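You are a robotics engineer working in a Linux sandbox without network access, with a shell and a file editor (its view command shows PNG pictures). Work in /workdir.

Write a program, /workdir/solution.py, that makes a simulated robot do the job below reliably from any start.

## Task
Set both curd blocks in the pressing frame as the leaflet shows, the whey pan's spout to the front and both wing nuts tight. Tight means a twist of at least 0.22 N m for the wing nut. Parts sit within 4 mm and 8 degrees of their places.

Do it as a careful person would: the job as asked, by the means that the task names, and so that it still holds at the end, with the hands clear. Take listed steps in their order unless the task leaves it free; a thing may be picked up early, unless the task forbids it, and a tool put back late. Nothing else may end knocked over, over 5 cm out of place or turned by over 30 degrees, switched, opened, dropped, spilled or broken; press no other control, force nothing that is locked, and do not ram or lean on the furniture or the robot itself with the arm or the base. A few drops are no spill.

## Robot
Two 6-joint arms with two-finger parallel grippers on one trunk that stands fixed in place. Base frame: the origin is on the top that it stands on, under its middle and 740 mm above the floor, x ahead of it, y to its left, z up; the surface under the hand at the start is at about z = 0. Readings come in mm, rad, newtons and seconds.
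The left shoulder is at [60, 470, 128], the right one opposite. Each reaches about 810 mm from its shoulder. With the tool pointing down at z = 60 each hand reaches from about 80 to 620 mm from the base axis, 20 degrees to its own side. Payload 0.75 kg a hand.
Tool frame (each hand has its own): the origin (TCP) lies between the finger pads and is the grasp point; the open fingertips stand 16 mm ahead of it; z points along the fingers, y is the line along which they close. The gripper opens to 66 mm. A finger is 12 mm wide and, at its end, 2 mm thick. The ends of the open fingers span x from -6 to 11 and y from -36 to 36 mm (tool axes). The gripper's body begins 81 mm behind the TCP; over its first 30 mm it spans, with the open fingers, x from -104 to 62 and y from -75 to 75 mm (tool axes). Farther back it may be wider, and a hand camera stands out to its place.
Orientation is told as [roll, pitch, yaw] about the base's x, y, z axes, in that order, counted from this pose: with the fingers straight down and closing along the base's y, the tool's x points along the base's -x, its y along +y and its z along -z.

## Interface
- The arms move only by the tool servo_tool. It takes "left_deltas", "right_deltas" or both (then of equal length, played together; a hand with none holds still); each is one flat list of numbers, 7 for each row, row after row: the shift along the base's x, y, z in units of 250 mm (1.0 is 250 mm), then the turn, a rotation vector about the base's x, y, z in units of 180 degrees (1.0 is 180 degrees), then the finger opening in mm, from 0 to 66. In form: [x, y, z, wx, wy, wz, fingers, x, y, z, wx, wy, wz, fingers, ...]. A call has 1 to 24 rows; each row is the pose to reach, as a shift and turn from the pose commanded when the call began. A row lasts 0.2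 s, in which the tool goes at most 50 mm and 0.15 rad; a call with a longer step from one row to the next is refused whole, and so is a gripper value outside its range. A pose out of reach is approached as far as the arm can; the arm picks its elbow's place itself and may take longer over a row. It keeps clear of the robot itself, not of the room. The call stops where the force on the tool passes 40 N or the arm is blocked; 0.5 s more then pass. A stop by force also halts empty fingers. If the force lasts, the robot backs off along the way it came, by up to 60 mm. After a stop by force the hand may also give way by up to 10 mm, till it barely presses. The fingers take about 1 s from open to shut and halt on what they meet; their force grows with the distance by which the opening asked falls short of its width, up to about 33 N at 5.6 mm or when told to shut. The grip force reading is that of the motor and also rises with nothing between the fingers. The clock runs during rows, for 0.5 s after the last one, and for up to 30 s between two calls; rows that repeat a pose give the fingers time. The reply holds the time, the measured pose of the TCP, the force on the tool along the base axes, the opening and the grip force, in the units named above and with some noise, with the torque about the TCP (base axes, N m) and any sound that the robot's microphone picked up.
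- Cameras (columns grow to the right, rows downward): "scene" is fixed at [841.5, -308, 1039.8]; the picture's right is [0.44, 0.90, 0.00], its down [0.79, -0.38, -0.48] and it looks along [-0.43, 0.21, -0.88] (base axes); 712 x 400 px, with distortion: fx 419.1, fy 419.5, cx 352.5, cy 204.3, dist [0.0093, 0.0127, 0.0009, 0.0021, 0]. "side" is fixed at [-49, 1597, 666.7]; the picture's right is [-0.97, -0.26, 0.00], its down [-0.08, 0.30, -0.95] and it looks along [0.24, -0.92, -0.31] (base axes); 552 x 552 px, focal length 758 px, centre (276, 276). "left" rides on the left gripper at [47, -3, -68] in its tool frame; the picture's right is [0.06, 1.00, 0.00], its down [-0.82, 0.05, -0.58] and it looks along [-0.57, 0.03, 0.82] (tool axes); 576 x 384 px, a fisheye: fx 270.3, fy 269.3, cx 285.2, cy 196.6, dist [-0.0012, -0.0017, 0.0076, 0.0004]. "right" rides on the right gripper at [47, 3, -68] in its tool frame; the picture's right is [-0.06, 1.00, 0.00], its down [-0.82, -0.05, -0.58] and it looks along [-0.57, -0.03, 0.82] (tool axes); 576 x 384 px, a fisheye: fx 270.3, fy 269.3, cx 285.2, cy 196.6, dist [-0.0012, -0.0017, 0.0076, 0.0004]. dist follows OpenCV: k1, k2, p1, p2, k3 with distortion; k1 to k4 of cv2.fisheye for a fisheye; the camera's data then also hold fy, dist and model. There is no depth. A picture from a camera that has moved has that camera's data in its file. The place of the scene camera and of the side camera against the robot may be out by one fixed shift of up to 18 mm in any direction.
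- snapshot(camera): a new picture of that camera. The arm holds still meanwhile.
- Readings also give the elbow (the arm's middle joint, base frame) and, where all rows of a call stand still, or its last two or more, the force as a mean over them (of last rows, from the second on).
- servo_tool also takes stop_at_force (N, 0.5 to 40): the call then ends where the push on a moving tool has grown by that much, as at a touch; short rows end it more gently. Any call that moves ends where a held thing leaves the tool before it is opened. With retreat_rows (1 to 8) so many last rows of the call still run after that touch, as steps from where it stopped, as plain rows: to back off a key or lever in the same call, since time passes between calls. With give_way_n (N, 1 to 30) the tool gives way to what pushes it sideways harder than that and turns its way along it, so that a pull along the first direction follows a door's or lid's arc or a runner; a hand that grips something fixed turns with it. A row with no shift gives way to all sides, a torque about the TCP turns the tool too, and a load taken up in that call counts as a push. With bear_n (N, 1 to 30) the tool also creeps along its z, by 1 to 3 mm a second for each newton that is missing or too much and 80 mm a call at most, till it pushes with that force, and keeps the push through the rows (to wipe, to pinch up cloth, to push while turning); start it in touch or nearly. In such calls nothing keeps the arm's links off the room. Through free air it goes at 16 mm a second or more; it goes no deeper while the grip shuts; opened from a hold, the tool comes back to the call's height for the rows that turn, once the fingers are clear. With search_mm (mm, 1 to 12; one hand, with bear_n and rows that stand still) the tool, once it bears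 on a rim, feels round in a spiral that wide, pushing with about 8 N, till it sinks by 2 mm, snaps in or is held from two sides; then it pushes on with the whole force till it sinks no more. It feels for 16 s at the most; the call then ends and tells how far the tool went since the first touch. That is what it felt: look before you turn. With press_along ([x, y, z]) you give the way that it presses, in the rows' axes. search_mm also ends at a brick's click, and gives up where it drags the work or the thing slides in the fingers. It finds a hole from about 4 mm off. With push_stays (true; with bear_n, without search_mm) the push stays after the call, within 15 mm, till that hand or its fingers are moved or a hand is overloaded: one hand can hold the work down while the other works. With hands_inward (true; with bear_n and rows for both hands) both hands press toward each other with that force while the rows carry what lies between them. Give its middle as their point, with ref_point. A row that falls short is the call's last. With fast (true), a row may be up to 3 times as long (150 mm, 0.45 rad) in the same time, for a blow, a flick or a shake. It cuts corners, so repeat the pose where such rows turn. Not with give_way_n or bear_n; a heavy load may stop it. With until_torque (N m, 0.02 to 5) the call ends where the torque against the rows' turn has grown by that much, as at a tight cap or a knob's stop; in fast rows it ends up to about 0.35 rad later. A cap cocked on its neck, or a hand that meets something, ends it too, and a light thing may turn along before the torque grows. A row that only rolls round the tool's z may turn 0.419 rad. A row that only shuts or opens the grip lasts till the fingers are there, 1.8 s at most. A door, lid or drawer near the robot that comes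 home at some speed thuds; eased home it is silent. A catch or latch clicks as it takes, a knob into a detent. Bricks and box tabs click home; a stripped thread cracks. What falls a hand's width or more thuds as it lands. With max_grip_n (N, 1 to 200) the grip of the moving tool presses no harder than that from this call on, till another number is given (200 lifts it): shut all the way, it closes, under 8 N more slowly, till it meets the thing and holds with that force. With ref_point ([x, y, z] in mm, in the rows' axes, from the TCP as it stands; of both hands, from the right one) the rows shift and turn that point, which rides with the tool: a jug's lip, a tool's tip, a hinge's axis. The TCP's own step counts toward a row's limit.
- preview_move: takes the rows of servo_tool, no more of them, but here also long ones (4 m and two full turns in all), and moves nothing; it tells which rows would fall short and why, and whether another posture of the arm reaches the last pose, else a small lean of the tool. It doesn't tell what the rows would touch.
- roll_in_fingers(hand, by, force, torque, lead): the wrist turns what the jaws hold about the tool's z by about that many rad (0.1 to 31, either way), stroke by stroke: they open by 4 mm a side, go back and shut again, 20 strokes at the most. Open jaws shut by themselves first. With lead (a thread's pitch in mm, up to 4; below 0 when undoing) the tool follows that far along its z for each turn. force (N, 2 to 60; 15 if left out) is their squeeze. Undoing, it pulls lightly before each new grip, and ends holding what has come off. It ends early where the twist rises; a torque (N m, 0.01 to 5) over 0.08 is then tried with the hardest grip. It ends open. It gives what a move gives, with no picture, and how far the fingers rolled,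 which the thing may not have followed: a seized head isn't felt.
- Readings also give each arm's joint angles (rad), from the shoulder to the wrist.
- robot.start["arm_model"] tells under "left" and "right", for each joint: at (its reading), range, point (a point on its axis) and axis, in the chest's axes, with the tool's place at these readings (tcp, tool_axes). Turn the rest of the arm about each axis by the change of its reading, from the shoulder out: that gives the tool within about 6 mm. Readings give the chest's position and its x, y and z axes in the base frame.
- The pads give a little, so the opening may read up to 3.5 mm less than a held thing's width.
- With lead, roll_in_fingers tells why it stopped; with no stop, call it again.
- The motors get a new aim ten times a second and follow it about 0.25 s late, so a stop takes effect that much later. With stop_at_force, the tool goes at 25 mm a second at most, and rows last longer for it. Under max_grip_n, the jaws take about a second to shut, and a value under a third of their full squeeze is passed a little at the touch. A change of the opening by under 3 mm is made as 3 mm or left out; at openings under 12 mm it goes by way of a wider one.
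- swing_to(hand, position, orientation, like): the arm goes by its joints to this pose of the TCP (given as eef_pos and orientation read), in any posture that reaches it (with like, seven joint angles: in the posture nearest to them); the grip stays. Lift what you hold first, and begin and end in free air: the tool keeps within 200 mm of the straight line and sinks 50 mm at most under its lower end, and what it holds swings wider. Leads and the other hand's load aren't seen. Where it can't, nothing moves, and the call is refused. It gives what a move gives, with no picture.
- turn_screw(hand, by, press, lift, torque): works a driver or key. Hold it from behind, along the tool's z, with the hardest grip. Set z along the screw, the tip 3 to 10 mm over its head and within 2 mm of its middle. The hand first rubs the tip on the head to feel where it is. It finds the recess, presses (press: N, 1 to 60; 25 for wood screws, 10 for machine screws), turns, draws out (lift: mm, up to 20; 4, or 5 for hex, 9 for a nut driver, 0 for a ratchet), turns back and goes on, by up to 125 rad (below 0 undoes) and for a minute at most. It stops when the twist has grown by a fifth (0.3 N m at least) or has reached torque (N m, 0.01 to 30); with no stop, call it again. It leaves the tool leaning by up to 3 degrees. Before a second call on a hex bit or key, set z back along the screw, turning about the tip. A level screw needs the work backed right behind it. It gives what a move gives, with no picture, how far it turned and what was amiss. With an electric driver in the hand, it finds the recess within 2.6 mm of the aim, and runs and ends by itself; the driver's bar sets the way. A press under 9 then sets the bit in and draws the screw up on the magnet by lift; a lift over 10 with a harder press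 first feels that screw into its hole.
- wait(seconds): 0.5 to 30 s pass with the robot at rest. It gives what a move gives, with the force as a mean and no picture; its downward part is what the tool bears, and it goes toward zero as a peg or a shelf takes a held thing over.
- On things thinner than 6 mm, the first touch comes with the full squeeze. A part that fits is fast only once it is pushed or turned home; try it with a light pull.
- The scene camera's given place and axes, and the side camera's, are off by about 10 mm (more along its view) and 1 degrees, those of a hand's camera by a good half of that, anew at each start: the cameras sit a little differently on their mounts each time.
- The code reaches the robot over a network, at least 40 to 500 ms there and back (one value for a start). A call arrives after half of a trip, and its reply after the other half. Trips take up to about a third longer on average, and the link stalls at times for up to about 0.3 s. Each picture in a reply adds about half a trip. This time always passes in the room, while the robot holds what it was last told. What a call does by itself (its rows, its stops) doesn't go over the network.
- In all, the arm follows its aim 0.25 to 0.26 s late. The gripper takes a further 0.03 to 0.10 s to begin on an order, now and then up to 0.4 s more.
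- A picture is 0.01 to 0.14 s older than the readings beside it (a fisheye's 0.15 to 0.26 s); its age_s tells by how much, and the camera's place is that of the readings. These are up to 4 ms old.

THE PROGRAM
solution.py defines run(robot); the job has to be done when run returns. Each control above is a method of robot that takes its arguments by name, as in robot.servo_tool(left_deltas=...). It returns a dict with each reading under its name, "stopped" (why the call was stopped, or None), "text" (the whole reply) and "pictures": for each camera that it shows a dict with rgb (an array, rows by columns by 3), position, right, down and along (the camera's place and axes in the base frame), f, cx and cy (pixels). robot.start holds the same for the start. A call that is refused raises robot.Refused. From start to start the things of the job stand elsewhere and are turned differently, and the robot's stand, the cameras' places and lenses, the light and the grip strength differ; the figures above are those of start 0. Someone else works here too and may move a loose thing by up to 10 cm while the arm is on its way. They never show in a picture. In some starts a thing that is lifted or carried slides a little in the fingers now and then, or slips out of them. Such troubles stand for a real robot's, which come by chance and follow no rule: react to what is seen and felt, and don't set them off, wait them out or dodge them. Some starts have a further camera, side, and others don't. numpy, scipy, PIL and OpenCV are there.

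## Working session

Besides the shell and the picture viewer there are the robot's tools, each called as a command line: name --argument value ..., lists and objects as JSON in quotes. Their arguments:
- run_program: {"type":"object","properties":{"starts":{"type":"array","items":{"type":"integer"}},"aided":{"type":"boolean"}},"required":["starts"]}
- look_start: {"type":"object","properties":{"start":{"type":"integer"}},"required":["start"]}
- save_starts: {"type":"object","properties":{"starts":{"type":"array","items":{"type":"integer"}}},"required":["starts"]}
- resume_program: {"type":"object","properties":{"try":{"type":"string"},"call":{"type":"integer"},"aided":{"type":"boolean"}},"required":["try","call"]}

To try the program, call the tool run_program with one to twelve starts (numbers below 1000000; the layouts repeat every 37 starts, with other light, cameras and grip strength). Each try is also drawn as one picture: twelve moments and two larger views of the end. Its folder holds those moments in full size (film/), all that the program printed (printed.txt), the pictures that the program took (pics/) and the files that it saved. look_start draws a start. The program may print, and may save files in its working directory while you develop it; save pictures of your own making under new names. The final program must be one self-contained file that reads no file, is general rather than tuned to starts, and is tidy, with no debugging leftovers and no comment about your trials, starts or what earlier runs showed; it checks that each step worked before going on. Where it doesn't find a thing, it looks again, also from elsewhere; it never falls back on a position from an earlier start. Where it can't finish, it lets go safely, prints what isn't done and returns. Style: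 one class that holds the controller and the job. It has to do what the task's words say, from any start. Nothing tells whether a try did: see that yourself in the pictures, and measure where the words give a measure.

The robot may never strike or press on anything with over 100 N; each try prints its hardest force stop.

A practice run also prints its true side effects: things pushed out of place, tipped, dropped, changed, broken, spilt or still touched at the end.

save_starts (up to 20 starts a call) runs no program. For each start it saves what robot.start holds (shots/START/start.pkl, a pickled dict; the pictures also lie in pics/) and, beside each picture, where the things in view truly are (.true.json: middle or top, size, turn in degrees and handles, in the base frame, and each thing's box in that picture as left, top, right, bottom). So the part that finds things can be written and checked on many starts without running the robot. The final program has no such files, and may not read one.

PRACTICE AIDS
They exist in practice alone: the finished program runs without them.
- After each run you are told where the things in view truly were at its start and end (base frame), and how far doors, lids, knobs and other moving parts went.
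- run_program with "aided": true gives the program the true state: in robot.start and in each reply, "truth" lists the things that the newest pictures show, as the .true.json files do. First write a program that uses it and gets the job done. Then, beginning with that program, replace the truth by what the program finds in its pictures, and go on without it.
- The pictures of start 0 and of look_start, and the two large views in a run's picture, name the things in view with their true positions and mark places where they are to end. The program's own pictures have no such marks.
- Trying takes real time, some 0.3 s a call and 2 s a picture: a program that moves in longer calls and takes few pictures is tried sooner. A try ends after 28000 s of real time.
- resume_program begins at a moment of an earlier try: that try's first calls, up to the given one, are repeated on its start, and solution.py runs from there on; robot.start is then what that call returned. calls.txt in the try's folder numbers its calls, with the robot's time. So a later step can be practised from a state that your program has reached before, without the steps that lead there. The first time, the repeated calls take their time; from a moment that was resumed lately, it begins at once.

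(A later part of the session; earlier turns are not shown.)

```bash
cd /workdir; cat src/3_sight.py
```

```text
# ---------------------------------------------------------------- the controller

JOINT_ERROR = np.array([0.02, 0.01, 0.01, 0.05, 0.04, 0.05])
JOINT_SLACK = np.array([0.0015, 0.0015, 0.0015, 0.004, 0.004, 0.004])
MOUNT_ERROR = np.array([3.5, 3.5, 6, 0.008, 0.008, 0.008])
ROW_UNITS = np.array([250, 250, 250, np.pi, np.pi, np.pi])

# Where a hand looks round from: azimuth and radius from its shoulder, and roll.
OUTLOOKS = ((0.45, 330, 0), (-0.2, 300, 0), (0.5, 170, 0), (1.3, 280, 0), (0.9, 360, 0))
MORE_OUTLOOKS = ((1.9, 170, 0), (0.65, 400, 0.6), (0.1, 400, -0.5), (-0.6, 190, 0),
                 (1.1, 170, -0.5))
TALLEST_PART = 68.0

# To count as found, the large things must show this share of their outline, with so many points
# on it, and so much of that must fit.
PROOF = {'frame': (0.45, 60, 0.72), 'leaflet': (0.5, 55, 0.86)}
PACES = (12, 36, 14)
APPROACH = 30.0
RELAY_COST, LEAN_COST = 1.5, 25.0

# Where a part is offered to its seat, one try after another, in units of its play.
OFFERS = 0.8 * np.array([(0, 0), (0, 0), (1, 0), (-1, 0), (0, 1), (0, -1)])

# A nut is turned by its wings, with the fingers half open like a fork. They turn freely by
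# FORK_PLAY from square across the wings, and the wrist turns up to STROKE_END either way.
FORK_OPENING, FORK_PLAY, STROKE_END = 28.0, 0.75, 2.3
FORK = shift(z=24) @ turn(Z_AXIS, ACROSS) @ DOWNWARD
PITCH = 1.5
TIGHT_TWIST = 0.5


class Slipped(Exception):
    """The held thing has left the fingers."""


class Stuck(Exception):
    """The job cannot go on."""


class CurdPress:
    """Sees, plans, moves the arms and does the job."""

    def __init__(self, robot):
        self.robot = robot
        blocks = (slice(first, first + 6) for first in itertools.count(0, 6))
        self.things = [Record(kind=kind, shape=form, block=next(blocks), base=None, parent=None,
                              trust=-1, fallen=False, tight=False, votes=0, failures=[])
                       for kind, form in SHAPES.items() for _ in range(form.count)]
        self.frame, self.leaflet, self.pan = self.things[:3]
        self.installed = []
        self.arms = [Record(kind='arm', side=side, offset=next(blocks), slack=next(blocks),
                            camera=Record(kind='camera', block=next(blocks)), joints=None,
                            table_colour=None, fingers=FULL_OPENING, load=None, calibrated=False,
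                            adrift=True)
                     for side in SHOULDERS]
        size = next(blocks).start
        self.state, self.doubt = np.zeros(size), np.zeros((size, size))
        self.take_readings(robot.start)
        for arm in self.arms:
            picture = robot.start['pictures'][arm.side]
            height, width = picture['rgb'].shape[:2]
            cells = np.stack(np.mgrid[:height:CELL, :width:CELL][::-1], -1) + (CELL - 1) / 2
            arm.rays = pixel_rays(picture, cells).reshape(-1, 3)
            arm.lit = np.linalg.norm(cells - (width / 2, height / 2), axis=2) < IMAGE_CIRCLE
            arm.mount = inverse(arm.reading) @ camera_frame(picture)
            axes = np.kron(np.eye(2), arm.mount[:3, :3])
            self.admit(arm.camera, arm.mount, arm, axes * MOUNT_ERROR)
            self.doubt[arm.offset, arm.offset] = np.diag(JOINT_ERROR ** 2)
            self.doubt[arm.slack, arm.slack] = np.diag(JOINT_SLACK ** 2)
            arm.aim, arm.leads = arm.reading, LEADS.copy()
            arm.lead_doubt = LEAD_DOUBT[:, None] ** 2 * np.eye(2)

    # ------------------------------------------------------------ the estimate

    def take_readings(self, reply):
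        for arm in self.arms:
            joints = np.delete(reply[arm.side + '_joint angles'], 2) * JOINT_SIGNS[arm.side]
            if arm.joints is not None:
                self.loosen_arm(arm, np.abs(joints - arm.joints).sum())
            rotation = Rotation.from_euler('xyz', reply[arm.side + '_orientation']).as_matrix()
            arm.reading = pose(reply[arm.side + '_eef_pos'], rotation) @ DOWNWARD
            arm.joints, arm.opening = joints, reply[arm.side + '_grip_width']
            arm.force = np.array(reply[arm.side + '_wrist_force'])
            arm.torque = np.array(reply[arm.side + '_torque'])

    def loosen_arm(self, arm, travel):
        """The play of the joints is forgotten as the arm moves."""
        kept = np.exp(-travel)
        self.state[arm.slack] *= kept
        self.doubt[arm.slack] *= kept
        self.doubt[:, arm.slack] *= kept
        self.doubt[arm.slack, arm.slack] += np.diag(JOINT_SLACK ** 2 * (1 - kept ** 2))

    def loosen_waist(self, arm):
        """Allows for an error of the arm's first joint, which would turn all that it has seen."""
        way = np.zeros(len(self.state))
        way[arm.offset.start] = JOINT_ERROR[0]
        for thing in self.known():
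            lever = self.pose_of(thing)[:3, 3] - SHOULDERS[arm.side]
            way[thing.block] = np.r_[np.cross(Z_AXIS, lever), Z_AXIS] * JOINT_ERROR[0]
        self.doubt += np.outer(way, way)

    def admit(self, thing, base, parent, spread):
        """Starts the estimate of a thing anew, at the pose base in its parent's axes."""
        thing.base, thing.parent = base, parent
        self.state[thing.block] = self.doubt[thing.block] = self.doubt[:, thing.block] = 0
        self.loosen(thing, spread)

    def loosen(self, thing, spread):
        """Adds doubt: six standard deviations, or a matrix with one likely change a column."""
        spread = np.diag(spread) if np.ndim(spread) == 1 else spread
        self.doubt[thing.block, thing.block] += spread @ spread.T

    def drift(self, thing, distance, angle):
        """Allows that the thing has slid and turned by about so much on what it rests on."""
        turns = thing.shape.period or toppled(thing.base)
        self.loosen(thing, (distance, distance, 0, 0, 0, angle if turns else 0))

    def hand_over(self, thing, parent):
        """From now on the thing rides with another parent; what is known of it is kept."""
        motion = self.influence(thing) - self.influence(parent)
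        thing.base = inverse(self.pose_of(parent)) @ self.pose_of(thing)
        thing.parent, self.state[thing.block] = parent, 0
        change = np.eye(len(self.state))
        change[thing.block] = np.linalg.solve(self.influence(thing)[:, thing.block], motion)
        self.doubt = change @ self.doubt @ change.T

    def known(self):
        return [thing for thing in self.things if thing.base is not None]

    def joint_errors(self, arm):
        return self.state[arm.offset] + self.state[arm.slack]

    def pose_of(self, item):
        """The true pose of a tool, a camera or a thing."""
        if item is None:
            return np.eye(4)
        if item.kind == 'arm':
            rest = inverse(chain(item.side, item.joints)[-1]) @ item.reading
            return chain(item.side, item.joints + self.joint_errors(item))[-1] @ rest
        return self.pose_of(item.parent) @ self.local_pose(item)

    def local_pose(self, thing):
        return nudged(thing.base, self.state[thing.block])

    def influence(self, item):
        """How each number of the state moves the item, as (motion at the origin, turn)."""
        result = np.zeros((6, len(self.state)))
        if item is not None and item.kind == 'arm':
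            frames = chain(item.side, item.joints + self.joint_errors(item))
            result[:, item.offset] = result[:, item.slack] = joint_twists(frames)
        elif item is not None:
            result, parent = self.influence(item.parent), self.pose_of(item.parent)
            block = np.kron(np.eye(2), parent[:3, :3])
            origin = carry(parent, self.local_pose(item)[:3, 3])
            block[:3, 3:] = cross_matrix(origin) @ block[3:, 3:]
            result[:, item.block] = block
        return result

    def other(self, arm):
        return self.arms[arm is self.arms[0]]

    def posture(self, arm):
        """The true joint angles."""
        return solve_joints(arm.side, arm.reading) + self.joint_errors(arm)

    def bodies(self, arm, without=None):
        """All that stands around this arm, as (shape, pose): the things, then the robot."""
        other = self.other(arm)
        links = chain(other.side, self.posture(other))
        return ([(thing.shape, self.pose_of(thing))
                 for thing in self.known() if thing is not without]
                + [(FINGERS[side], links[6] @ shift(y=side * other.opening / 2)) for side in SIDES]
                + [(PALM, links[6]), (LIMB, links[3]), (LIMB, links[1] @ shift(z=300)),
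                   (FIXTURES, np.eye(4))])

    # ------------------------------------------------------------ sight

    def take_picture(self, arm):
        picture = self.robot.snapshot(camera=arm.side)['pictures'][arm.side]
        self.loosen_arm(arm, 0.03)
        if arm.load and arm.load.kind == 'curd':
            arm.load.shape = squeezed_curd(arm.opening)
        shot = Record(arm=arm, lens=picture, image=picture['rgb'].astype(np.float32))
        self.mask_fingers(shot)
        features = colour_features(picture['rgb'])
        bare = self.free_cells(shot, 0)[0]
        if bare.sum() > 400 or arm.table_colour is None:
            arm.table_colour = np.median(features[CELL // 2::CELL, CELL // 2::CELL][bare], 0)
        shot.likely = likelihoods(features - arm.table_colour)
        shot.grey = unit(np.exp([arm.table_colour[1] + 0.1, 0, arm.table_colour[2] + 0.11]))
        return shot

    def cell_owners(self, shot, bodies):
        camera = self.pose_of(shot.arm.camera)
        owner = cast(camera[:3, 3], shot.arm.rays @ camera[:3, :3].T, bodies)[1]
        return owner.reshape(shot.arm.lit.shape)

    def free_cells(self, shot, height, without=None):
        """Which cells of the picture look onto the table past all that is known, and for each
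        cell the place and the distance at which it meets this height."""
        taken = (self.cell_owners(shot, self.bodies(shot.arm, without)) >= 0).astype(np.uint8)
        camera = self.pose_of(shot.arm.camera)
        rays = (shot.arm.rays @ camera[:3, :3].T).reshape(*taken.shape, 3)
        depth = (camera[2, 3] - height) / np.maximum(-rays[..., 2], 1e-3)
        spots = camera[:2, 3] + rays[..., :2] * depth[..., None]
        return shot.open & (cv2.dilate(taken, np.ones((3, 3))) == 0) & on_table(spots), spots, depth

    def mask_fingers(self, shot):
        tool, half = self.pose_of(shot.arm), shot.arm.opening / 2
        fingers = [(FINGERS[side], tool @ shift(y=side * half)) for side in SIDES]
        free = (self.cell_owners(shot, fingers) < 0) & shot.arm.lit
        shot.open = cv2.erode(free.astype(np.uint8), np.ones((3, 3)), borderValue=0) > 0

    def trace(self, shot, item, samples):
        """An outline in the picture from rows of point, tangent and outward direction."""
        view = inverse(self.pose_of(shot.arm.camera)) @ self.pose_of(item)
        points = samples[:, :3]
        pixels, along, out = (project(shot.lens, carry(view, points + 0.1 * way))
                              for way in (0, samples[:, 3:6], samples[:, 6:9]))
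        normals = unit(along - pixels)[:, ::-1] * (1, -1)
        normals *= np.sign(((out - pixels) * normals).sum(1))[:, None]
        return Record(item=item, points=points, pixels=pixels, normals=normals,
                      inner=samples[:, 9].astype(int), outer=np.full(len(points), TABLE))

    @staticmethod
    def select(outline, keep):
        for name in ('points', 'pixels', 'normals', 'inner', 'outer'):
            setattr(outline, name, getattr(outline, name)[keep])

    def finger_outline(self, shot):
        rows = []
        for side, (first, last, outward, count) in itertools.product(SIDES, FINGER_EDGES):
            along = unit(np.subtract(last, first))
            out = unit(np.cross(along, np.subtract(first, shot.arm.mount[:3, 3]))) * outward
            for point in np.linspace(first, last, count + 2)[1:-1] + (0, shot.arm.opening / 2, 0):
                rows.append(np.r_[np.r_[point, along, out] * np.tile((1, side, 1), 3), BLACK])
        return self.trace(shot, shot.arm, np.array(rows))

    def outlines(self, shot, items):
        """The outlines that the items should show, each point with the materials beside it."""
        if not items or items[0] is shot.arm:
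            return [self.finger_outline(shot) for _ in items]
        camera, result = self.pose_of(shot.arm.camera), []
        for thing in items:
            eye = carry(inverse(self.pose_of(thing)), camera[:3, 3])
            spacing = max(np.linalg.norm(eye - thing.shape.middle), 70) * 4 / shot.lens['f']
            pieces = [(silhouette(solid, eye, spacing), solid.material)
                      for solid in thing.shape.solids if solid.material != OTHER]
            samples = np.vstack([np.c_[piece, np.full(len(piece), material)]
                                 for piece, material in pieces])
            outline = self.trace(shot, thing, samples[samples[:, 2] < thing.shape.distinct])
            seen = in_view(shot, outline.pixels)
            outline.share = seen.sum() / max(len(seen), 1)
            self.select(outline, seen)
            result.append(outline)
        where = np.vstack([o.pixels[:, None] + o.normals[:, None] * [[-2.2], [-.8], [.8], [2.2]]
                           for o in result])
        rays = pixel_rays(shot.lens, where).reshape(-1, 3) @ camera[:3, :3].T
        cuts = np.cumsum([len(outline.points) for outline in result])[:-1]
        materials, owners = (np.split(a.reshape(-1, 4), cuts)
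                             for a in cast(camera[:3, 3], rays, self.bodies(shot.arm)))
        numbers = [id(thing) for thing in self.known()]
        for outline, material, owner in zip(result, materials, owners):
            outline.outer = material[:, 3]
            self.select(outline, (owner[:, 1] == numbers.index(id(outline.item)))
                        & (material[:, 0] == outline.inner) & (material[:, 1] == outline.inner)
                        & (material[:, 2] == outline.outer) & (outline.outer != outline.inner)
                        & ~np.isin([outline.inner, outline.outer], (WHITE, CREAM)).all(0))
        return [outline for outline in result if len(outline.points) >= 6]

    def linearise(self, shot, outline):
        """The outline's pixels now, how they change with a relative twist, and its distances."""
        camera = self.pose_of(shot.arm.camera)
        world = carry(self.pose_of(outline.item), outline.points)
        local = carry(inverse(camera), world)
        pixels = project(shot.lens, local)
        slopes = (project(shot.lens, local[:, None] + 0.01 * camera[:3, :3]) - pixels[:, None])
        slopes = slopes.transpose(0, 2, 1) * 100
        slopes = np.concatenate([slopes, np.cross(world[:, None], slopes)], 2)
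        return pixels, slopes, np.linalg.norm(local, axis=1)

    def sweep(self, shot, outlines, doubt):
        """Tries a grid along the three widest directions of doubt and moves the estimate to the
< truncated lines 285-287 >
... - camera)
                            for o in outlines])
        columns = [np.concatenate([getattr(outline, name) for outline in outlines])
                   for name in ('pixels', 'normals', 'inner', 'outer')]
        pick = np.nonzero((columns[2] != SHINY) & (columns[3] != SHINY))[0]
        if len(pick) < 10:
            return None
        pick = pick[::len(pick) // 140 + 1]
        pixels, normals, inner, outer = (column[pick] for column in columns)
        slopes = slopes[pick].reshape(-1, len(self.state))
        variances, modes = np.linalg.eigh(slopes @ doubt @ slopes.T)
        peaks = np.linalg.norm(modes.reshape(len(pixels), 2, -1), axis=1).max(0)
        widths = np.sqrt(np.maximum(variances, 0)) * peaks
        top = np.argsort(-widths)[:3]
        if widths[top[0]] < 2.5:
            return None
        steps = np.maximum(widths[top] * 0.28, 3.5)
        counts = np.rint(2.8 * widths[top] / steps)
        grid = np.array(list(itertools.product(*(np.arange(-n, n + 1) for n in counts)))) * steps
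        grid = grid[np.linalg.norm(grid / (widths[top] + 0.1), axis=1) < 3.5]
        moved = (grid @ (modes[:, top] / peaks[top]).T).reshape(len(grid), -1, 2) + pixels
        score = 0
        for side in SIDES:
            where = moved + side * normals * (2.5 if side < 0 else 0.5 * steps[0] + 1)
            score = score + side * contrast(shot, outer, inner, where) / 4
        if outlines[0].item is not shot.arm:
            score = score * in_view(shot, moved)
        score = score.mean(1)
        best = np.argmax(score * (1 - 0.01 * ((grid / (widths[top] + 0.1)) ** 2).sum(1)))
        rows = (modes[:, top] * peaks[top]).T @ slopes
        gain = doubt @ rows.T / (widths[top] ** 2 + (0.5 * steps) ** 2)
        self.state = self.state + gain @ grid[best] * (1 + (0.5 * steps / widths[top]).min() ** 2)
        return doubt - gain @ rows @ doubt, score[best]

    def solve(self, shot, outlines, prior, tolerance):
        """One step of the Kalman update from matched edges; gives the doubt that is left."""
        camera = self.influence(shot.arm.camera)
        information, pull = np.zeros_like(self.doubt), np.zeros_like(self.state)
        for outline in outlines:
            pixels, slopes, distances = self.linearise(shot, outline)
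            miss = ((pixels - outline.found) * outline.normals).sum(1)
            across = (slopes * outline.normals[..., None]).sum(1)
            noise = np.hypot(0.6, 0.25 * shot.lens['f'] / distances)
            if outline.item is not shot.arm:
                noise = np.hypot(noise, outline.item.shape.ragged * across[:, 2])
            trust = np.clip((outline.score - 0.15) / 0.35, 0, 1)
            weight = trust / noise ** 2 / (1 + (miss / (noise * tolerance)) ** 2) ** 1.5
            weight[outline.inner == SHINY] *= 0.4
            sure = (outline.inner != SHINY) & (outline.outer != SHINY)
            outline.count = sure.sum()
            outline.support = trust[sure & (np.abs(miss) < 2.2 * noise)].sum() / max(sure.sum(), 1)
            # A whole outline may be shifted or swollen a little by light and blur.
            rows = np.c_[across, outline.normals, noise]
            square, slope = rows.T @ (rows * weight[:, None]), rows.T @ (weight * miss)
            shared = square[:6, 6:] @ np.linalg.inv(square[6:, 6:] + np.diag((12., 12., 4.)))
            square, slope = square[:6, :6] - shared @ square[6:, :6], slope[:6] - shared @ slope[6:]
            motion = self.influence(outline.item) - camera
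            information += motion.T @ square @ motion
            pull += motion.T @ (square @ motion @ (self.state - prior) - slope)
        doubt = np.linalg.solve(np.eye(len(prior)) + self.doubt @ information, self.doubt)
        self.state = prior + doubt @ pull
        return (doubt + doubt.T) / 2

    def fit(self, shot, items, least=0.4):
        """Fits the items to the picture, and keeps what those with enough support tell.
        Gives their outlines, each with its support."""
        prior, doubt = self.state.copy(), self.doubt
        outlines = self.outlines(shot, items)
        for _ in range(5):
            swept = self.sweep(shot, outlines, doubt) if outlines else None
            if swept is None:
                break
            doubt, outlines = swept[0], self.outlines(shot, items)
        for reach in (6, 3, 2):
            if reach < 6:
                outlines = self.outlines(shot, items)
            for outline in outlines:
                match_edges(shot, outline, reach)
            for tolerance in (reach * 0.8, reach * 0.6):
                self.solve(shot, outlines, prior, tolerance)
        self.solve(shot, outlines, prior, 1.2)
        self.doubt = self.solve(shot, [o for o in outlines if o.support >= least], prior, 1.2)
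        return outlines

    def sway(self, thing):
        """The ways in which a thing may have moved, one a column: by 1 mm, or tipping by as much.
        A thing that is held tips most easily about the fingers' pads."""
        frame = self.local_pose(thing)
        axes, pivot = frame[:3, :3].T * 0.025, carry(frame, thing.shape.middle)
        if thing.parent is not None and thing.parent.kind == 'arm':
            across = np.cross(Y_AXIS, frame[:3, 2])
            axes, pivot = [0.02 * Y_AXIS, 0.008 * across, 0.015 * frame[:3, 2]], PAD_MIDDLE
        spins = [np.r_[np.cross(axis, frame[:3, 3] - pivot), axis]
                 for axis in axes[:3 if thing.shape.period else 2]]
        return np.c_[np.eye(6)[:, :3], np.transpose(spins)]

    def fit_best(self, shot, cases, judge, enough):
        """Fits all things for each case, a handicap and a function that prepares the estimate,
        until judge() finds a fit good enough. Keeps the best."""
        best, before = None, (self.state, self.doubt, [thing.base for thing in self.things])

        def restore(state, doubt, bases):
            self.state, self.doubt = state.copy(), doubt.copy()
            for thing, base in zip(self.things, bases):
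                thing.base = base

        for handicap, prepare in cases:
            restore(*before)
            prepare()
            parts = [thing for thing in self.known() if thing is not self.leaflet]
            shot.seen = {id(outline.item): outline for outline in self.fit(shot, parts)}
            score = judge() - handicap
            if best is None or score > best[0]:
                best = score, shot.seen, self.state, self.doubt, [t.base for t in self.things]
            if score > enough:
                break
        shot.seen = best[1]
        restore(*best[2:])

    def look(self, arm, watched=None, elsewhere=None):
        """Takes a picture and updates the estimate; shot.seen tells how well each thing fits.
        A watched thing may have been jolted, or, if the fit is much better, lie at the pose
        elsewhere. Otherwise, where nothing fits, the arm may be other than believed."""
        shot = self.take_picture(arm)
        for thing in self.known():
            if thing.kind in HANDLING:
                self.drift(thing, 0.1, 0.001)

        def jolt():
            if elsewhere is not None:
                self.admit(watched, elsewhere, watched.parent, np.zeros(6))
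            self.loosen(watched, 4 * self.sway(watched))

        def unsettle():
            self.doubt[arm.offset, arm.offset] += np.diag(JOINT_ERROR / 2) ** 2

        def agreement():
            supports = [o.support for o in shot.seen.values() if o.count > 12 and o.item.trust > 0]
            return np.mean(supports) if len(supports) > 1 else 1.0

        if watched:
            cases = [(0, tuple), (0.15 if elsewhere is None else 0.3, jolt)]
            self.fit_best(shot, cases, lambda: self.support(shot, watched, 0.45), 0.92)
        else:
            self.fit_best(shot, [(0, tuple), (0.25, unsettle)], agreement, 0.5)
        for outline in shot.seen.values():
            thing = outline.item
            if thing.parent is None and outline.count > 12:
                if outline.support > 0.75:
                    thing.trust = min(thing.trust + 1, 3)
                elif outline.support < 0.5 and outline.share > 0.4:
                    thing.trust = max(thing.trust - (2 if outline.share > 0.8 else 1), 0)
        if self.pan.parent is None and self.support(shot, self.pan) > 0.45:
            self.check_spout(shot)
        return shot

    def check_spout(self, shot):
        """Counts votes on which side of the pan shows its spout, and turns its model to suit."""
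        pan, camera = self.pan, self.pose_of(shot.arm.camera)
        marks = np.array([(side * x, y, 2) for side in SIDES for x in (58, 64, 70) for y in (-4, 4)])
        points = carry(self.pose_of(pan), marks)
        pixels = project(shot.lens, carry(inverse(camera), points))
        clear = cast(camera[:3, 3], unit(points - camera[:3, 3]), self.bodies(shot.arm, pan))[1] < 0
        votes = -np.sign(marks[:, 0]) * contrast(shot, STEEL, TABLE, pixels)
        pan.votes += votes[clear & in_view(shot, pixels)].sum()
        if pan.votes < -3:
            pan.base, pan.votes = pan.base @ turn(Z_AXIS, np.pi), -pan.votes

    def shows_curd(self, shot, seat):
        """Whether a curd's top shows at this pose in a mould, brighter than the wall behind it."""
        view = inverse(self.pose_of(shot.arm.camera)) @ seat
        x, y, _ = -inverse(view)[:3, 3]
        angles = np.arctan2(y, x) + np.linspace(-1, 1, 9)
        way = np.c_[np.cos(angles), np.sin(angles), 0 * angles]
        pixels = project(shot.lens, carry(view, np.array([10 * way + (0, 0, 46),
                                                          27 * way + (0, 0, 52)])))
        column, row = pixels[:, in_view(shot, pixels).all(0)].T.astype(int)
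        light = np.log(shot.image[row, column].sum(2) + 1)
        return len(light) > 2 and np.median(light[:, 0] - light[:, 1]) > 0.1

    def calibrate_fingers(self, shot):
        """Finds where the camera sits on the hand from where the fingers show."""
        outlines = self.fit(shot, [shot.arm], 0.5)
        self.mask_fingers(shot)
        return outlines[0].support >= 0.5

    def blobs(self, shot, thing):
        """Patches of the thing's material that no other thing explains, as points on the table."""
        form = thing.shape
        own = shot.likely[form.solids[0].material]
        rivals = shot.likely[[TABLE, OTHER]].sum(0) + 0.15 * shot.likely[WOOD:SHINY].sum(0)
        chance = own / (own + rivals)
        chance = cv2.resize(chance, shot.open.shape[::-1], interpolation=cv2.INTER_AREA)
        free, spots, depth = self.free_cells(shot, form.solids[0].middle[2], thing)
        free &= (chance > 0.4) & (depth < 560 + form.size)
        count, labels = cv2.connectedComponents(free.astype(np.uint8))
        areas = np.bincount(labels.ravel(), ((depth * CELL / shot.lens['f']) ** 2).ravel())
        return [spots[labels == label] for label in np.argsort(-areas)
                if label and 0.15 < areas[label] / form.size ** 2 < 14][:6]

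    @staticmethod
    def guesses(thing, spots, rest):
        """Poses in which the thing could lie on a patch, toppled by the angle rest."""
        form, centred = thing.shape, shift(*-thing.shape.middle[:2])
        if rest:
            yaws, centred = np.arange(12 if rest < 3 else 1) * np.pi / 6, resting(thing.kind, rest)
        elif thing.kind == 'leaflet':
            foot = spots[:, 0] < np.percentile(spots[:, 0], 3) + 40
            yaws, spots = [-0.2, 0, 0.2], spots[foot] + (76, 0)
        elif form.size < 50 or not form.period:
            yaws = np.arange(0, form.period or 0.1, np.pi / 6)
        else:
            axis = np.linalg.eigh(np.cov(spots.T))[1][:, 0]
            yaws = np.arctan2(axis[1], axis[0]) + np.arange(0, form.period, np.pi / 2)
        return [shift(*spots.mean(0)) @ turn(Z_AXIS, yaw) @ centred for yaw in yaws]

    @staticmethod
    def ambiguous(thing):
        """Whether a wrong pose may fit the thing nearly as well as the right one: it may have
        toppled, or most of its outline runs along its length."""
        return thing.fallen or thing.kind == 'bar'

    def try_patch(self, shot, thing, spots):
        """Takes the thing to lie on the patch if its outline fits there better than before."""
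        state, doubt, before = self.state.copy(), self.doubt.copy(), (thing.base, thing.parent)
        width, starts = max(0.25 * thing.shape.size, 0.5 * spots.std(0).max()), []

        def suppose(guess):
            self.state, self.doubt = state.copy(), doubt.copy()
            self.admit(thing, guess, None, (0, 0, 0.1, 0.002, 0.002, 0))
            self.drift(thing, width, 0.15)

        for rest in [0, *(TOPPLING[thing.kind].rests if thing.fallen else ())]:
            ranking = []
            for guess in self.guesses(thing, spots, rest):
                suppose(guess)
                outlines = self.outlines(shot, [thing])
                swept = self.sweep(shot, outlines, self.doubt) if outlines else None
                if swept is not None and swept[1] > 0.2:
                    ranking.append((swept[1], self.pose_of(thing)))
            starts += [guess for _, guess in sorted(ranking, key=lambda entry: -entry[0])[:3]]
        best, (share, count, least) = None, PROOF.get(thing.kind, (0.7, 12, 0.72))
        least = max(least, self.support(shot, thing) + (0.04 if self.ambiguous(thing) else 0.15))
        for guess in starts:
            suppose(guess)
            for outline in self.fit(shot, [thing]):
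                if (outline.share > share and outline.count > count and outline.support > least
                        and on_table(self.pose_of(thing)[:2, 3])):
                    best, least = (outline, self.state, self.doubt, guess), outline.support
        if best is None:
            self.state, self.doubt, (thing.base, thing.parent) = state, doubt, before
            return False
        shot.seen[id(thing)], self.state, self.doubt, thing.base = best
        thing.trust, thing.votes = 2 if thing is self.leaflet else 1, 0
        return True

    @staticmethod
    def support(shot, thing, unseen=0.0):
        """What share of the thing's outline the picture bears out."""
        return shot.seen[id(thing)].support if id(thing) in shot.seen else unseen

    def discover(self, shot):
        """Seeks in the picture the things whose places are not known or not confirmed."""
        tried = set()
        for thing in sorted(self.things, key=lambda thing: thing.trust):
            doubted = thing.trust < 2 and self.support(shot, thing) < 0.7
            if self.ambiguous(thing) and thing.parent is None and id(thing) in shot.seen:
                doubted = self.support(shot, thing) < 0.95
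            if doubted and (thing.kind, thing.fallen) not in tried:
                patches = self.blobs(shot, thing)
                if not any(self.try_patch(shot, thing, spots) for spots in patches):
                    tried.add((thing.kind, thing.fallen))
```

```bash
cd /workdir; cat src/4_motion.py src/5_plan.py
```

```text
    # ------------------------------------------------------------ motion

    def command(self, arm, aims, opening, **options):
        """Sends poses of the tool, one a row, and keeps track of what the motors are aimed at.
        Gives the reason if the move was stopped."""
        arm.fingers = opening
        for first in range(0, len(aims), 24):
            rows = [np.r_[difference(aim, arm.aim) / ROW_UNITS, opening]
                    for aim in aims[first:first + 24]]
            reply = self.robot.servo_tool(
                **{arm.side + '_deltas': np.concatenate(rows).tolist()}, **options)
            self.take_readings(reply)
            arm.aim = aims[first + len(rows) - 1]
            if 'now the measured' in reply['text']:
                arm.aim = arm.reading
            stopped = reply['stopped'] or 'out of reach' in reply['text'] and 'out of reach'
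            arm.adrift = arm.adrift or bool(stopped)
            if arm.load and opening == 0 and (arm.opening < arm.least_width
                                              or 'left the tool' in reply['text']):
                raise Slipped
            if stopped:
                return stopped
        return None

    def relax(self, arm):
        """Aims the motors where their joints rest without pulling against their friction.
        After a stop their aim is not known, and only a move to a given pose settles it."""
        joints = solve_joints(arm.side, arm.reading)
        joints += (joint_loads(arm.side, joints) * arm.leads)[:, 0]
        joints = np.clip(joints, *JOINT_RANGE.T)
        aim = chain(arm.side, joints)[6]
        if not arm.adrift:
            self.command(arm, [aim], arm.fingers)
            return
        angles = Rotation.from_matrix((aim @ DOWNWARD)[:3, :3]).as_euler('xyz')
        try:
            self.take_readings(self.robot.swing_to(
                hand=arm.side, position=aim[:3, 3].tolist(), orientation=angles.tolist(),
                like=np.insert(joints * JOINT_SIGNS[arm.side], 2, 0).tolist()))
            arm.aim, arm.adrift = aim, False
        except self.robot.Refused:
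            pass

    def follow(self, arm, postures, hold=1, touching=False, **options):
        """Plays true postures, one a row, with each motor's aim leading by its joint's friction."""
        if arm.adrift:
            self.relax(arm)
        targets = [posture - self.joint_errors(arm) for posture in postures]
        targets = [solve_joints(arm.side, arm.reading)] + targets + targets[-1:] * hold
        lead, aims = solve_joints(arm.side, arm.aim) - targets[0], [arm.aim]
        for before, after in zip(targets, targets[1:]):
            sag, friction = (joint_loads(arm.side, after) * arm.leads).T
            lead = np.clip(lead + 20 * (after - before), sag - friction, sag + friction)
            for target in [before] * (len(aims) == 1) + [after]:
                aims += steps_between(aims[-1], chain(arm.side, target + lead)[6], 48, 0.145)
        stopped = self.command(arm, aims[1:], arm.fingers, **options)
        if not stopped and not touching:
            way = (lead - sag) / friction
            self.learn_leads(arm, np.where(np.abs(way) > 0.9, np.sign(way), 0))
        return stopped

    @staticmethod
    def learn_leads(arm, ways):
        """Corrects the sag and friction of the joints that were last turning, by their ways.
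        A lead far beyond them shows that the motors are not aimed as believed."""
        reached = solve_joints(arm.side, arm.reading)
        leads, factors = solve_joints(arm.side, arm.aim) - reached, joint_loads(arm.side, reached)
        sag, friction = (factors * arm.leads).T
        arm.adrift = np.any(np.abs(leads - sag) > friction + 0.018)
        for joint in np.nonzero(ways)[0]:
            row = factors[joint] * (1, ways[joint])
            doubt = arm.lead_doubt[joint] + np.diag(0.1 * LEAD_DOUBT[joint]) ** 2
            spread = row @ doubt @ row + LEAD_SCATTER[joint] ** 2
            bound = 3 * np.sqrt(spread)
            surprise = np.clip(leads[joint] - row @ arm.leads[joint], -bound, bound)
            arm.leads[joint] += doubt @ row * surprise / spread
            arm.leads[joint, 1] = max(arm.leads[joint, 1], 0.3 * LEADS[joint, 1])
            arm.lead_doubt[joint] = doubt - np.outer(doubt @ row, doubt @ row) / spread

    @staticmethod
    def paced(side, postures, pace):
        """Postures a row apart along a path, starting and ending gently; pace is in mm a row."""
        postures = np.vstack([np.linspace(a, b, int(np.abs(b - a).max() / 0.1) + 1, False)
                              for a, b in zip(postures, postures[1:])] + [postures[-1]])
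        tools = [chain(side, posture)[-1] for posture in postures]
        steps = np.array([difference(b, a) for a, b in zip(tools, tools[1:])])
        rows = np.maximum(np.linalg.norm(steps[:, :3], axis=1) / pace,
                          np.linalg.norm(steps[:, 3:], axis=1) / 0.11)
        rows = np.r_[0, np.cumsum(rows + 1e-6)]
        count = int(rows[-1]) + (3 if rows[-1] > 1 else 1)
        speeds = np.minimum(np.minimum(np.arange(count) + 1, count - np.arange(count)), 3)
        marks = np.cumsum(speeds) / speeds.sum() * rows[-1]
        return np.array([np.interp(marks, rows, angles) for angles in postures.T]).T

    def travel(self, arm, *legs, **options):
        """Moves along legs of (postures, pace), slowing down between them."""
        rows = [self.posture(arm)]
        for postures, pace in legs:
            if len(postures):
                rows += list(self.paced(arm.side, [rows[-1], *postures], pace))
        return self.follow(arm, rows[1:], **options) if rows[1:] else None

    def glide(self, arm, goal, pace=12, **options):
        """Moves the tool to a pose along a straight line."""
        tools = steps_between(self.pose_of(arm), goal, 15, 0.08)
        return self.travel(arm, ([solve_joints(arm.side, tool) for tool in tools], pace), **options)

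    def roll(self, arm, angle, opening, step=0.39, **options):
        """Sets the fingers, then turns the last joint alone to this angle, by step a row."""
        change = angle - solve_joints(arm.side, arm.aim)[5]
        count = int(abs(change) / step) + 1
        aims = [arm.aim @ turn(Z_AXIS, change * k / count) for k in range(count + 1)]
        size = min(int(3.1 / step), 24)
        for first in range(0, count + 1, size):
            if self.command(arm, aims[first:first + size], opening, **options):
                return True
        return False

    def set_fingers(self, arm, opening, **options):
        return self.command(arm, [arm.aim] * 2, opening, **options)

    @staticmethod
    def outlook(arm, azimuth, radius, roll, tilt=-0.2):
        """A pose of the tool over the table, with the azimuth counted toward the other arm."""
        inward = 1 if arm.side == 'right' else -1
        return (shift(*SHOULDERS[arm.side][:2]) @ turn(Z_AXIS, inward * azimuth)
                @ shift(radius, 0, 290) @ turn(Z_AXIS, inward * roll) @ turn(Y_AXIS, -tilt)
                @ DOWNWARD)

    # ------------------------------------------------------------ planning

    @staticmethod
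    def room(side, posture, opening, around, enough, load=None, floor=0.0, factor=1.0):
        """How far the arm, and the points of its load, stay from the obstacles, the floor and the
        zone round its own foot. The distance from the floor counts so many times."""
        links = chain(side, posture)
        fingers = [FINGER_SKINS[s] + (0, s * opening / 2, 0) for s in SIDES]
        palm = carry(links[6], PALM_SKIN)
        groups = [(carry(links[6], np.vstack(fingers + ([] if load is None else [load]))), 0),
                  (palm, 6), (carry(links[3], FOREARM_SKIN), 20)]
        enough = min(enough, solid_distance(NO_GO[side], palm).min())
        for points, allowance in groups:
            enough = min(enough, factor * (points[:, 2].min() - floor - allowance))
            enough = clearance(points, around, enough + allowance) - allowance
        return enough

    def load_points(self, arm):
        return arm.load and carry(self.local_pose(arm.load), SKINS[arm.load.kind])

    def route(self, arm, goal, last_opening=None):
        """A free way to a posture: out of the tight spot, across above the loose things, and in.
        Gives these three legs. The fingers may have another opening on the last."""
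        around, load = obstacles(self.bodies(arm, arm.load)), self.load_points(arm)
        first_opening = max(arm.opening, arm.fingers)

        def room(posture, enough, floor=TALLEST_PART, opening=first_opening):
            return self.room(arm.side, posture, opening, around, enough, load, floor)

        def free(first, last, margin):
            part, sweep = 0.0, np.abs(last - first) @ (700, 700, 500, 250, 250, 130) + 1
            while part < 1:
                gap = room(first + (last - first) * part, margin + 50)
                if gap < margin:
                    return False
                part += (gap - margin + min(margin, 14)) / sweep
            return True

        def exits(posture, opening, margin):
            tool = chain(arm.side, posture)[6]
            need = min(0.7 * room(posture, 12, 0, opening) - 0.5, 7)
            inward = unit((SHOULDERS[arm.side] - tool[:3, 3]) * (1, 1, 0))

            def climb(steps, start, length):
                for up in range(0, 301, 15):
                    steps = steps + [nearest_posture(arm.side, shift(z=up) @ start)] * (up > 0)
                    if up and room(steps[-1], 8, 0, opening) < need:
                        return
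                    if room(steps[-1], margin) >= margin:
                        yield length + up, steps
                    for way in (inward, -X_AXIS, X_AXIS) if not length and up in (0, 15, 60) else ():
                        row = [nearest_posture(arm.side, shift(*way * step + Z_AXIS * up) @ tool)
                               for step in range(20, 121, 20)]
                        if all(room(step, 8, 0, opening) >= max(need, 6) for step in row):
                            aside = climb(steps + row, chain(arm.side, row[-1])[6], up + 150)
                            yield from itertools.islice(aside, 0, 9, 4)

            return climb([posture], tool, 0)

        for margin in (22, 12, 6):
            ends = [sorted(exits(*end, margin), key=lambda way: way[0]) for end in (
                (self.posture(arm), first_opening), (goal, last_opening or first_opening))]
            pairs = sorted(itertools.product(*(ways[:1] + ways[2::2] for ways in ends)),
                           key=lambda pair: pair[0][0] + pair[1][0])
            for (_, out), (_, back) in pairs:
                if free(out[-1], back[-1], margin):
                    return out[1:], back[-1:], back[-2::-1]
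        return None

    def strain(self, arm, tool):
        """How awkward a pose of the tool is for the arm; infinite if it cannot be had."""
        joints = solve_joints(arm.side, tool) - self.joint_errors(arm)
        if not within_range(joints, 0.08):
            return np.inf
        return (2 * max(0.95 - joints[2], 0) + 3 * max(0.7 - joints[2], 0)
                + 2 * max(0.7 - joints[4], 0) + 0.3 * abs(joints[3]) + 0.04 * joints[5] ** 2)

    def stance(self, arm, thing, frame, grip, heights, around, limit):
        """The best turn of the thing, among those that look alike, for the hand to work at these
        heights over its pose. Gives its cost and that turn, or None if it exceeds the limit."""
        options = []
        step = np.pi if toppled(frame) else thing.shape.period or np.pi / 12
        for angle in np.arange(0, 2 * np.pi - 0.01, step):
            tool = frame @ turn(Z_AXIS, angle) @ grip.tool
            options.append((self.strain(arm, shift(z=heights[-1]) @ tool), angle, tool))
        best = limit, None
        for cost, angle, tool in sorted(options, key=lambda option: option[0]):
            if cost >= best[0]:
                break
            gap = 14
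            for height in heights:
                posture = solve_joints(arm.side, shift(z=height) @ tool)
                gap = self.room(arm.side, posture, grip.opening, around, gap, factor=4)
                if gap < 1.5 or cost + 0.012 * (14 - gap) ** 2 >= best[0]:
                    break
            else:
                best = cost + 0.012 * (14 - gap) ** 2, angle
        return best

    def surroundings(self, thing):
        return obstacles([(other.shape, self.pose_of(other)) for other in self.known()
                          if other is not thing] + [(FIXTURES, np.eye(4))])

    def plan_move(self, thing, source, seat, limit=5.0):
        """The cheapest arm and grip that take the thing from a pose to a seat, or None.
        Those that have failed with this thing before cost more."""
        best, around, hover = None, self.surroundings(thing), seat.rims[0] + 15
        grips = (RIGHTING_GRIPS if toppled(source) else GRIPS)[thing.kind]
        for grip, arm in itertools.product(grips, self.arms):
            failed = [plan.grip is grip for plan in thing.failures if plan.arm is arm]
            base = grip.cost + min(0.2 * len(failed), 0.8) + 0.4 * sum(failed)
            target = self.seat_pose(seat)
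            if seat.threaded:
                target = shift(z=-hover) @ reachable(arm.side, shift(z=hover) @ target, grip.tool)
                base += LEAN_COST * lean(target) if grip.axial else np.inf
            cost, start = self.stance(arm, thing, source, grip, (0, 15, APPROACH), around,
                                      limit - base)
            if start is not None:
                more, end = self.stance(arm, thing, target, grip, (seat.drop, hover), around,
                                        limit - base - cost)
                if end is not None:
                    limit = base + cost + more
                    best = Record(thing=thing, arm=arm, grip=grip, start=start, end=end,
                                  seat=seat, cost=limit)
        return best

    def seat_pose(self, seat):
        return self.pose_of(seat.on) @ seat.place

    def free_seats(self, thing, rest=0.0):
        """Places on the table, well apart, where the thing could be put down, its top leaning
        away from the robot by the angle rest; the roomiest and handiest first."""
        around, places, seats = self.surroundings(thing), [], []
        yaws = (-0.8, 0.8) if rest else np.arange(0, thing.shape.period or 0.1, np.pi / 4)
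        for x, y, yaw in itertools.product(range(110, 480, 30), range(-330, 331, 30), yaws):
            place = shift(x, y) @ turn(Z_AXIS, yaw) @ resting(thing.kind, rest)
            gap = clearance(carry(place, SKINS[thing.kind]), around, 55)
            if gap > 22:
                places.append((0.01 * np.hypot(x - 210, 0.7 * y) - 0.03 * gap, place))
        for _, place in sorted(places, key=lambda entry: entry[0]):
            if all(np.linalg.norm(difference(place, seat.place) * (1, 1, 1, 0, 0, 80)) > 55
                   for seat in seats):
                seats.append(Record(on=None, place=place, rims=[0], drop=0, play=8, threaded=False))
                yield seats[-1]

    def plan_relay(self, thing, seat, limit, rest=0.0):
        """A move to a free place from which the thing can be taken on to its seat, or None."""
        best, kind = None, thing.kind
        for number, stop in enumerate(self.free_seats(thing, rest)):
            if rest:
                seat = Record(**vars(stop))
                seat.place = stop.place @ inverse(resting(kind, rest)) @ resting(kind, raised(rest))
            onward = Record(cost=0) if rest > 0 else self.plan_move(thing, stop.place, seat, limit)
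            first = onward and self.plan_move(thing, self.pose_of(thing), stop, limit - onward.cost)
            if first:
                best, limit = first, first.cost + onward.cost
            if number > (5 if best else 25):
                break
        return best

    def plan(self, things, seat):
        """The next move toward having one of the things on the seat, or None. A toppled thing
        is stood up on the table, a quarter turn at a time, or first laid top toward the robot."""
        upright = [thing for thing in things if not toppled(self.pose_of(thing))]
        plans = [self.plan_move(thing, self.pose_of(thing), seat) for thing in upright]
        best = min(filter(None, plans), key=lambda plan: plan.cost, default=None)
        if best and best.cost < RELAY_COST + 0.6:
            return best
        for thing in upright:
            relay = self.plan_relay(thing, seat, best.cost - RELAY_COST if best else 8.0)
            if relay:
                return relay
        for thing in things:
            angle = lean(self.pose_of(thing))
            if thing.kind in TOPPLING and toppled(self.pose_of(thing)):
                best = (best or self.plan_relay(thing, seat, 6.0, raised(angle))
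                        or self.plan_relay(thing, seat, 8.0, -angle))
        return best

    def plan_clearing(self, things, seat):
        """A move that takes away the loose thing that crowds the things or the seat most."""
        def gap(other, frame):
            poses = [self.pose_of(thing) for thing in things if thing is not other]
            busy = obstacles([(things[0].shape, at) for at in poses + [self.seat_pose(seat)]])
            return clearance(carry(frame, SKINS[other.kind]), busy, 100)

        near = [other for other in self.known() if other.kind in HANDLING
                and other.parent is None and gap(other, self.pose_of(other)) < 80]
        for other in sorted(near, key=lambda other: gap(other, self.pose_of(other))):
            for stop in itertools.islice(self.free_seats(other), 30):
                plan = gap(other, stop.place) > 90 and self.plan_move(
                    other, self.pose_of(other), stop)
                if plan:
                    return plan
        return None
```

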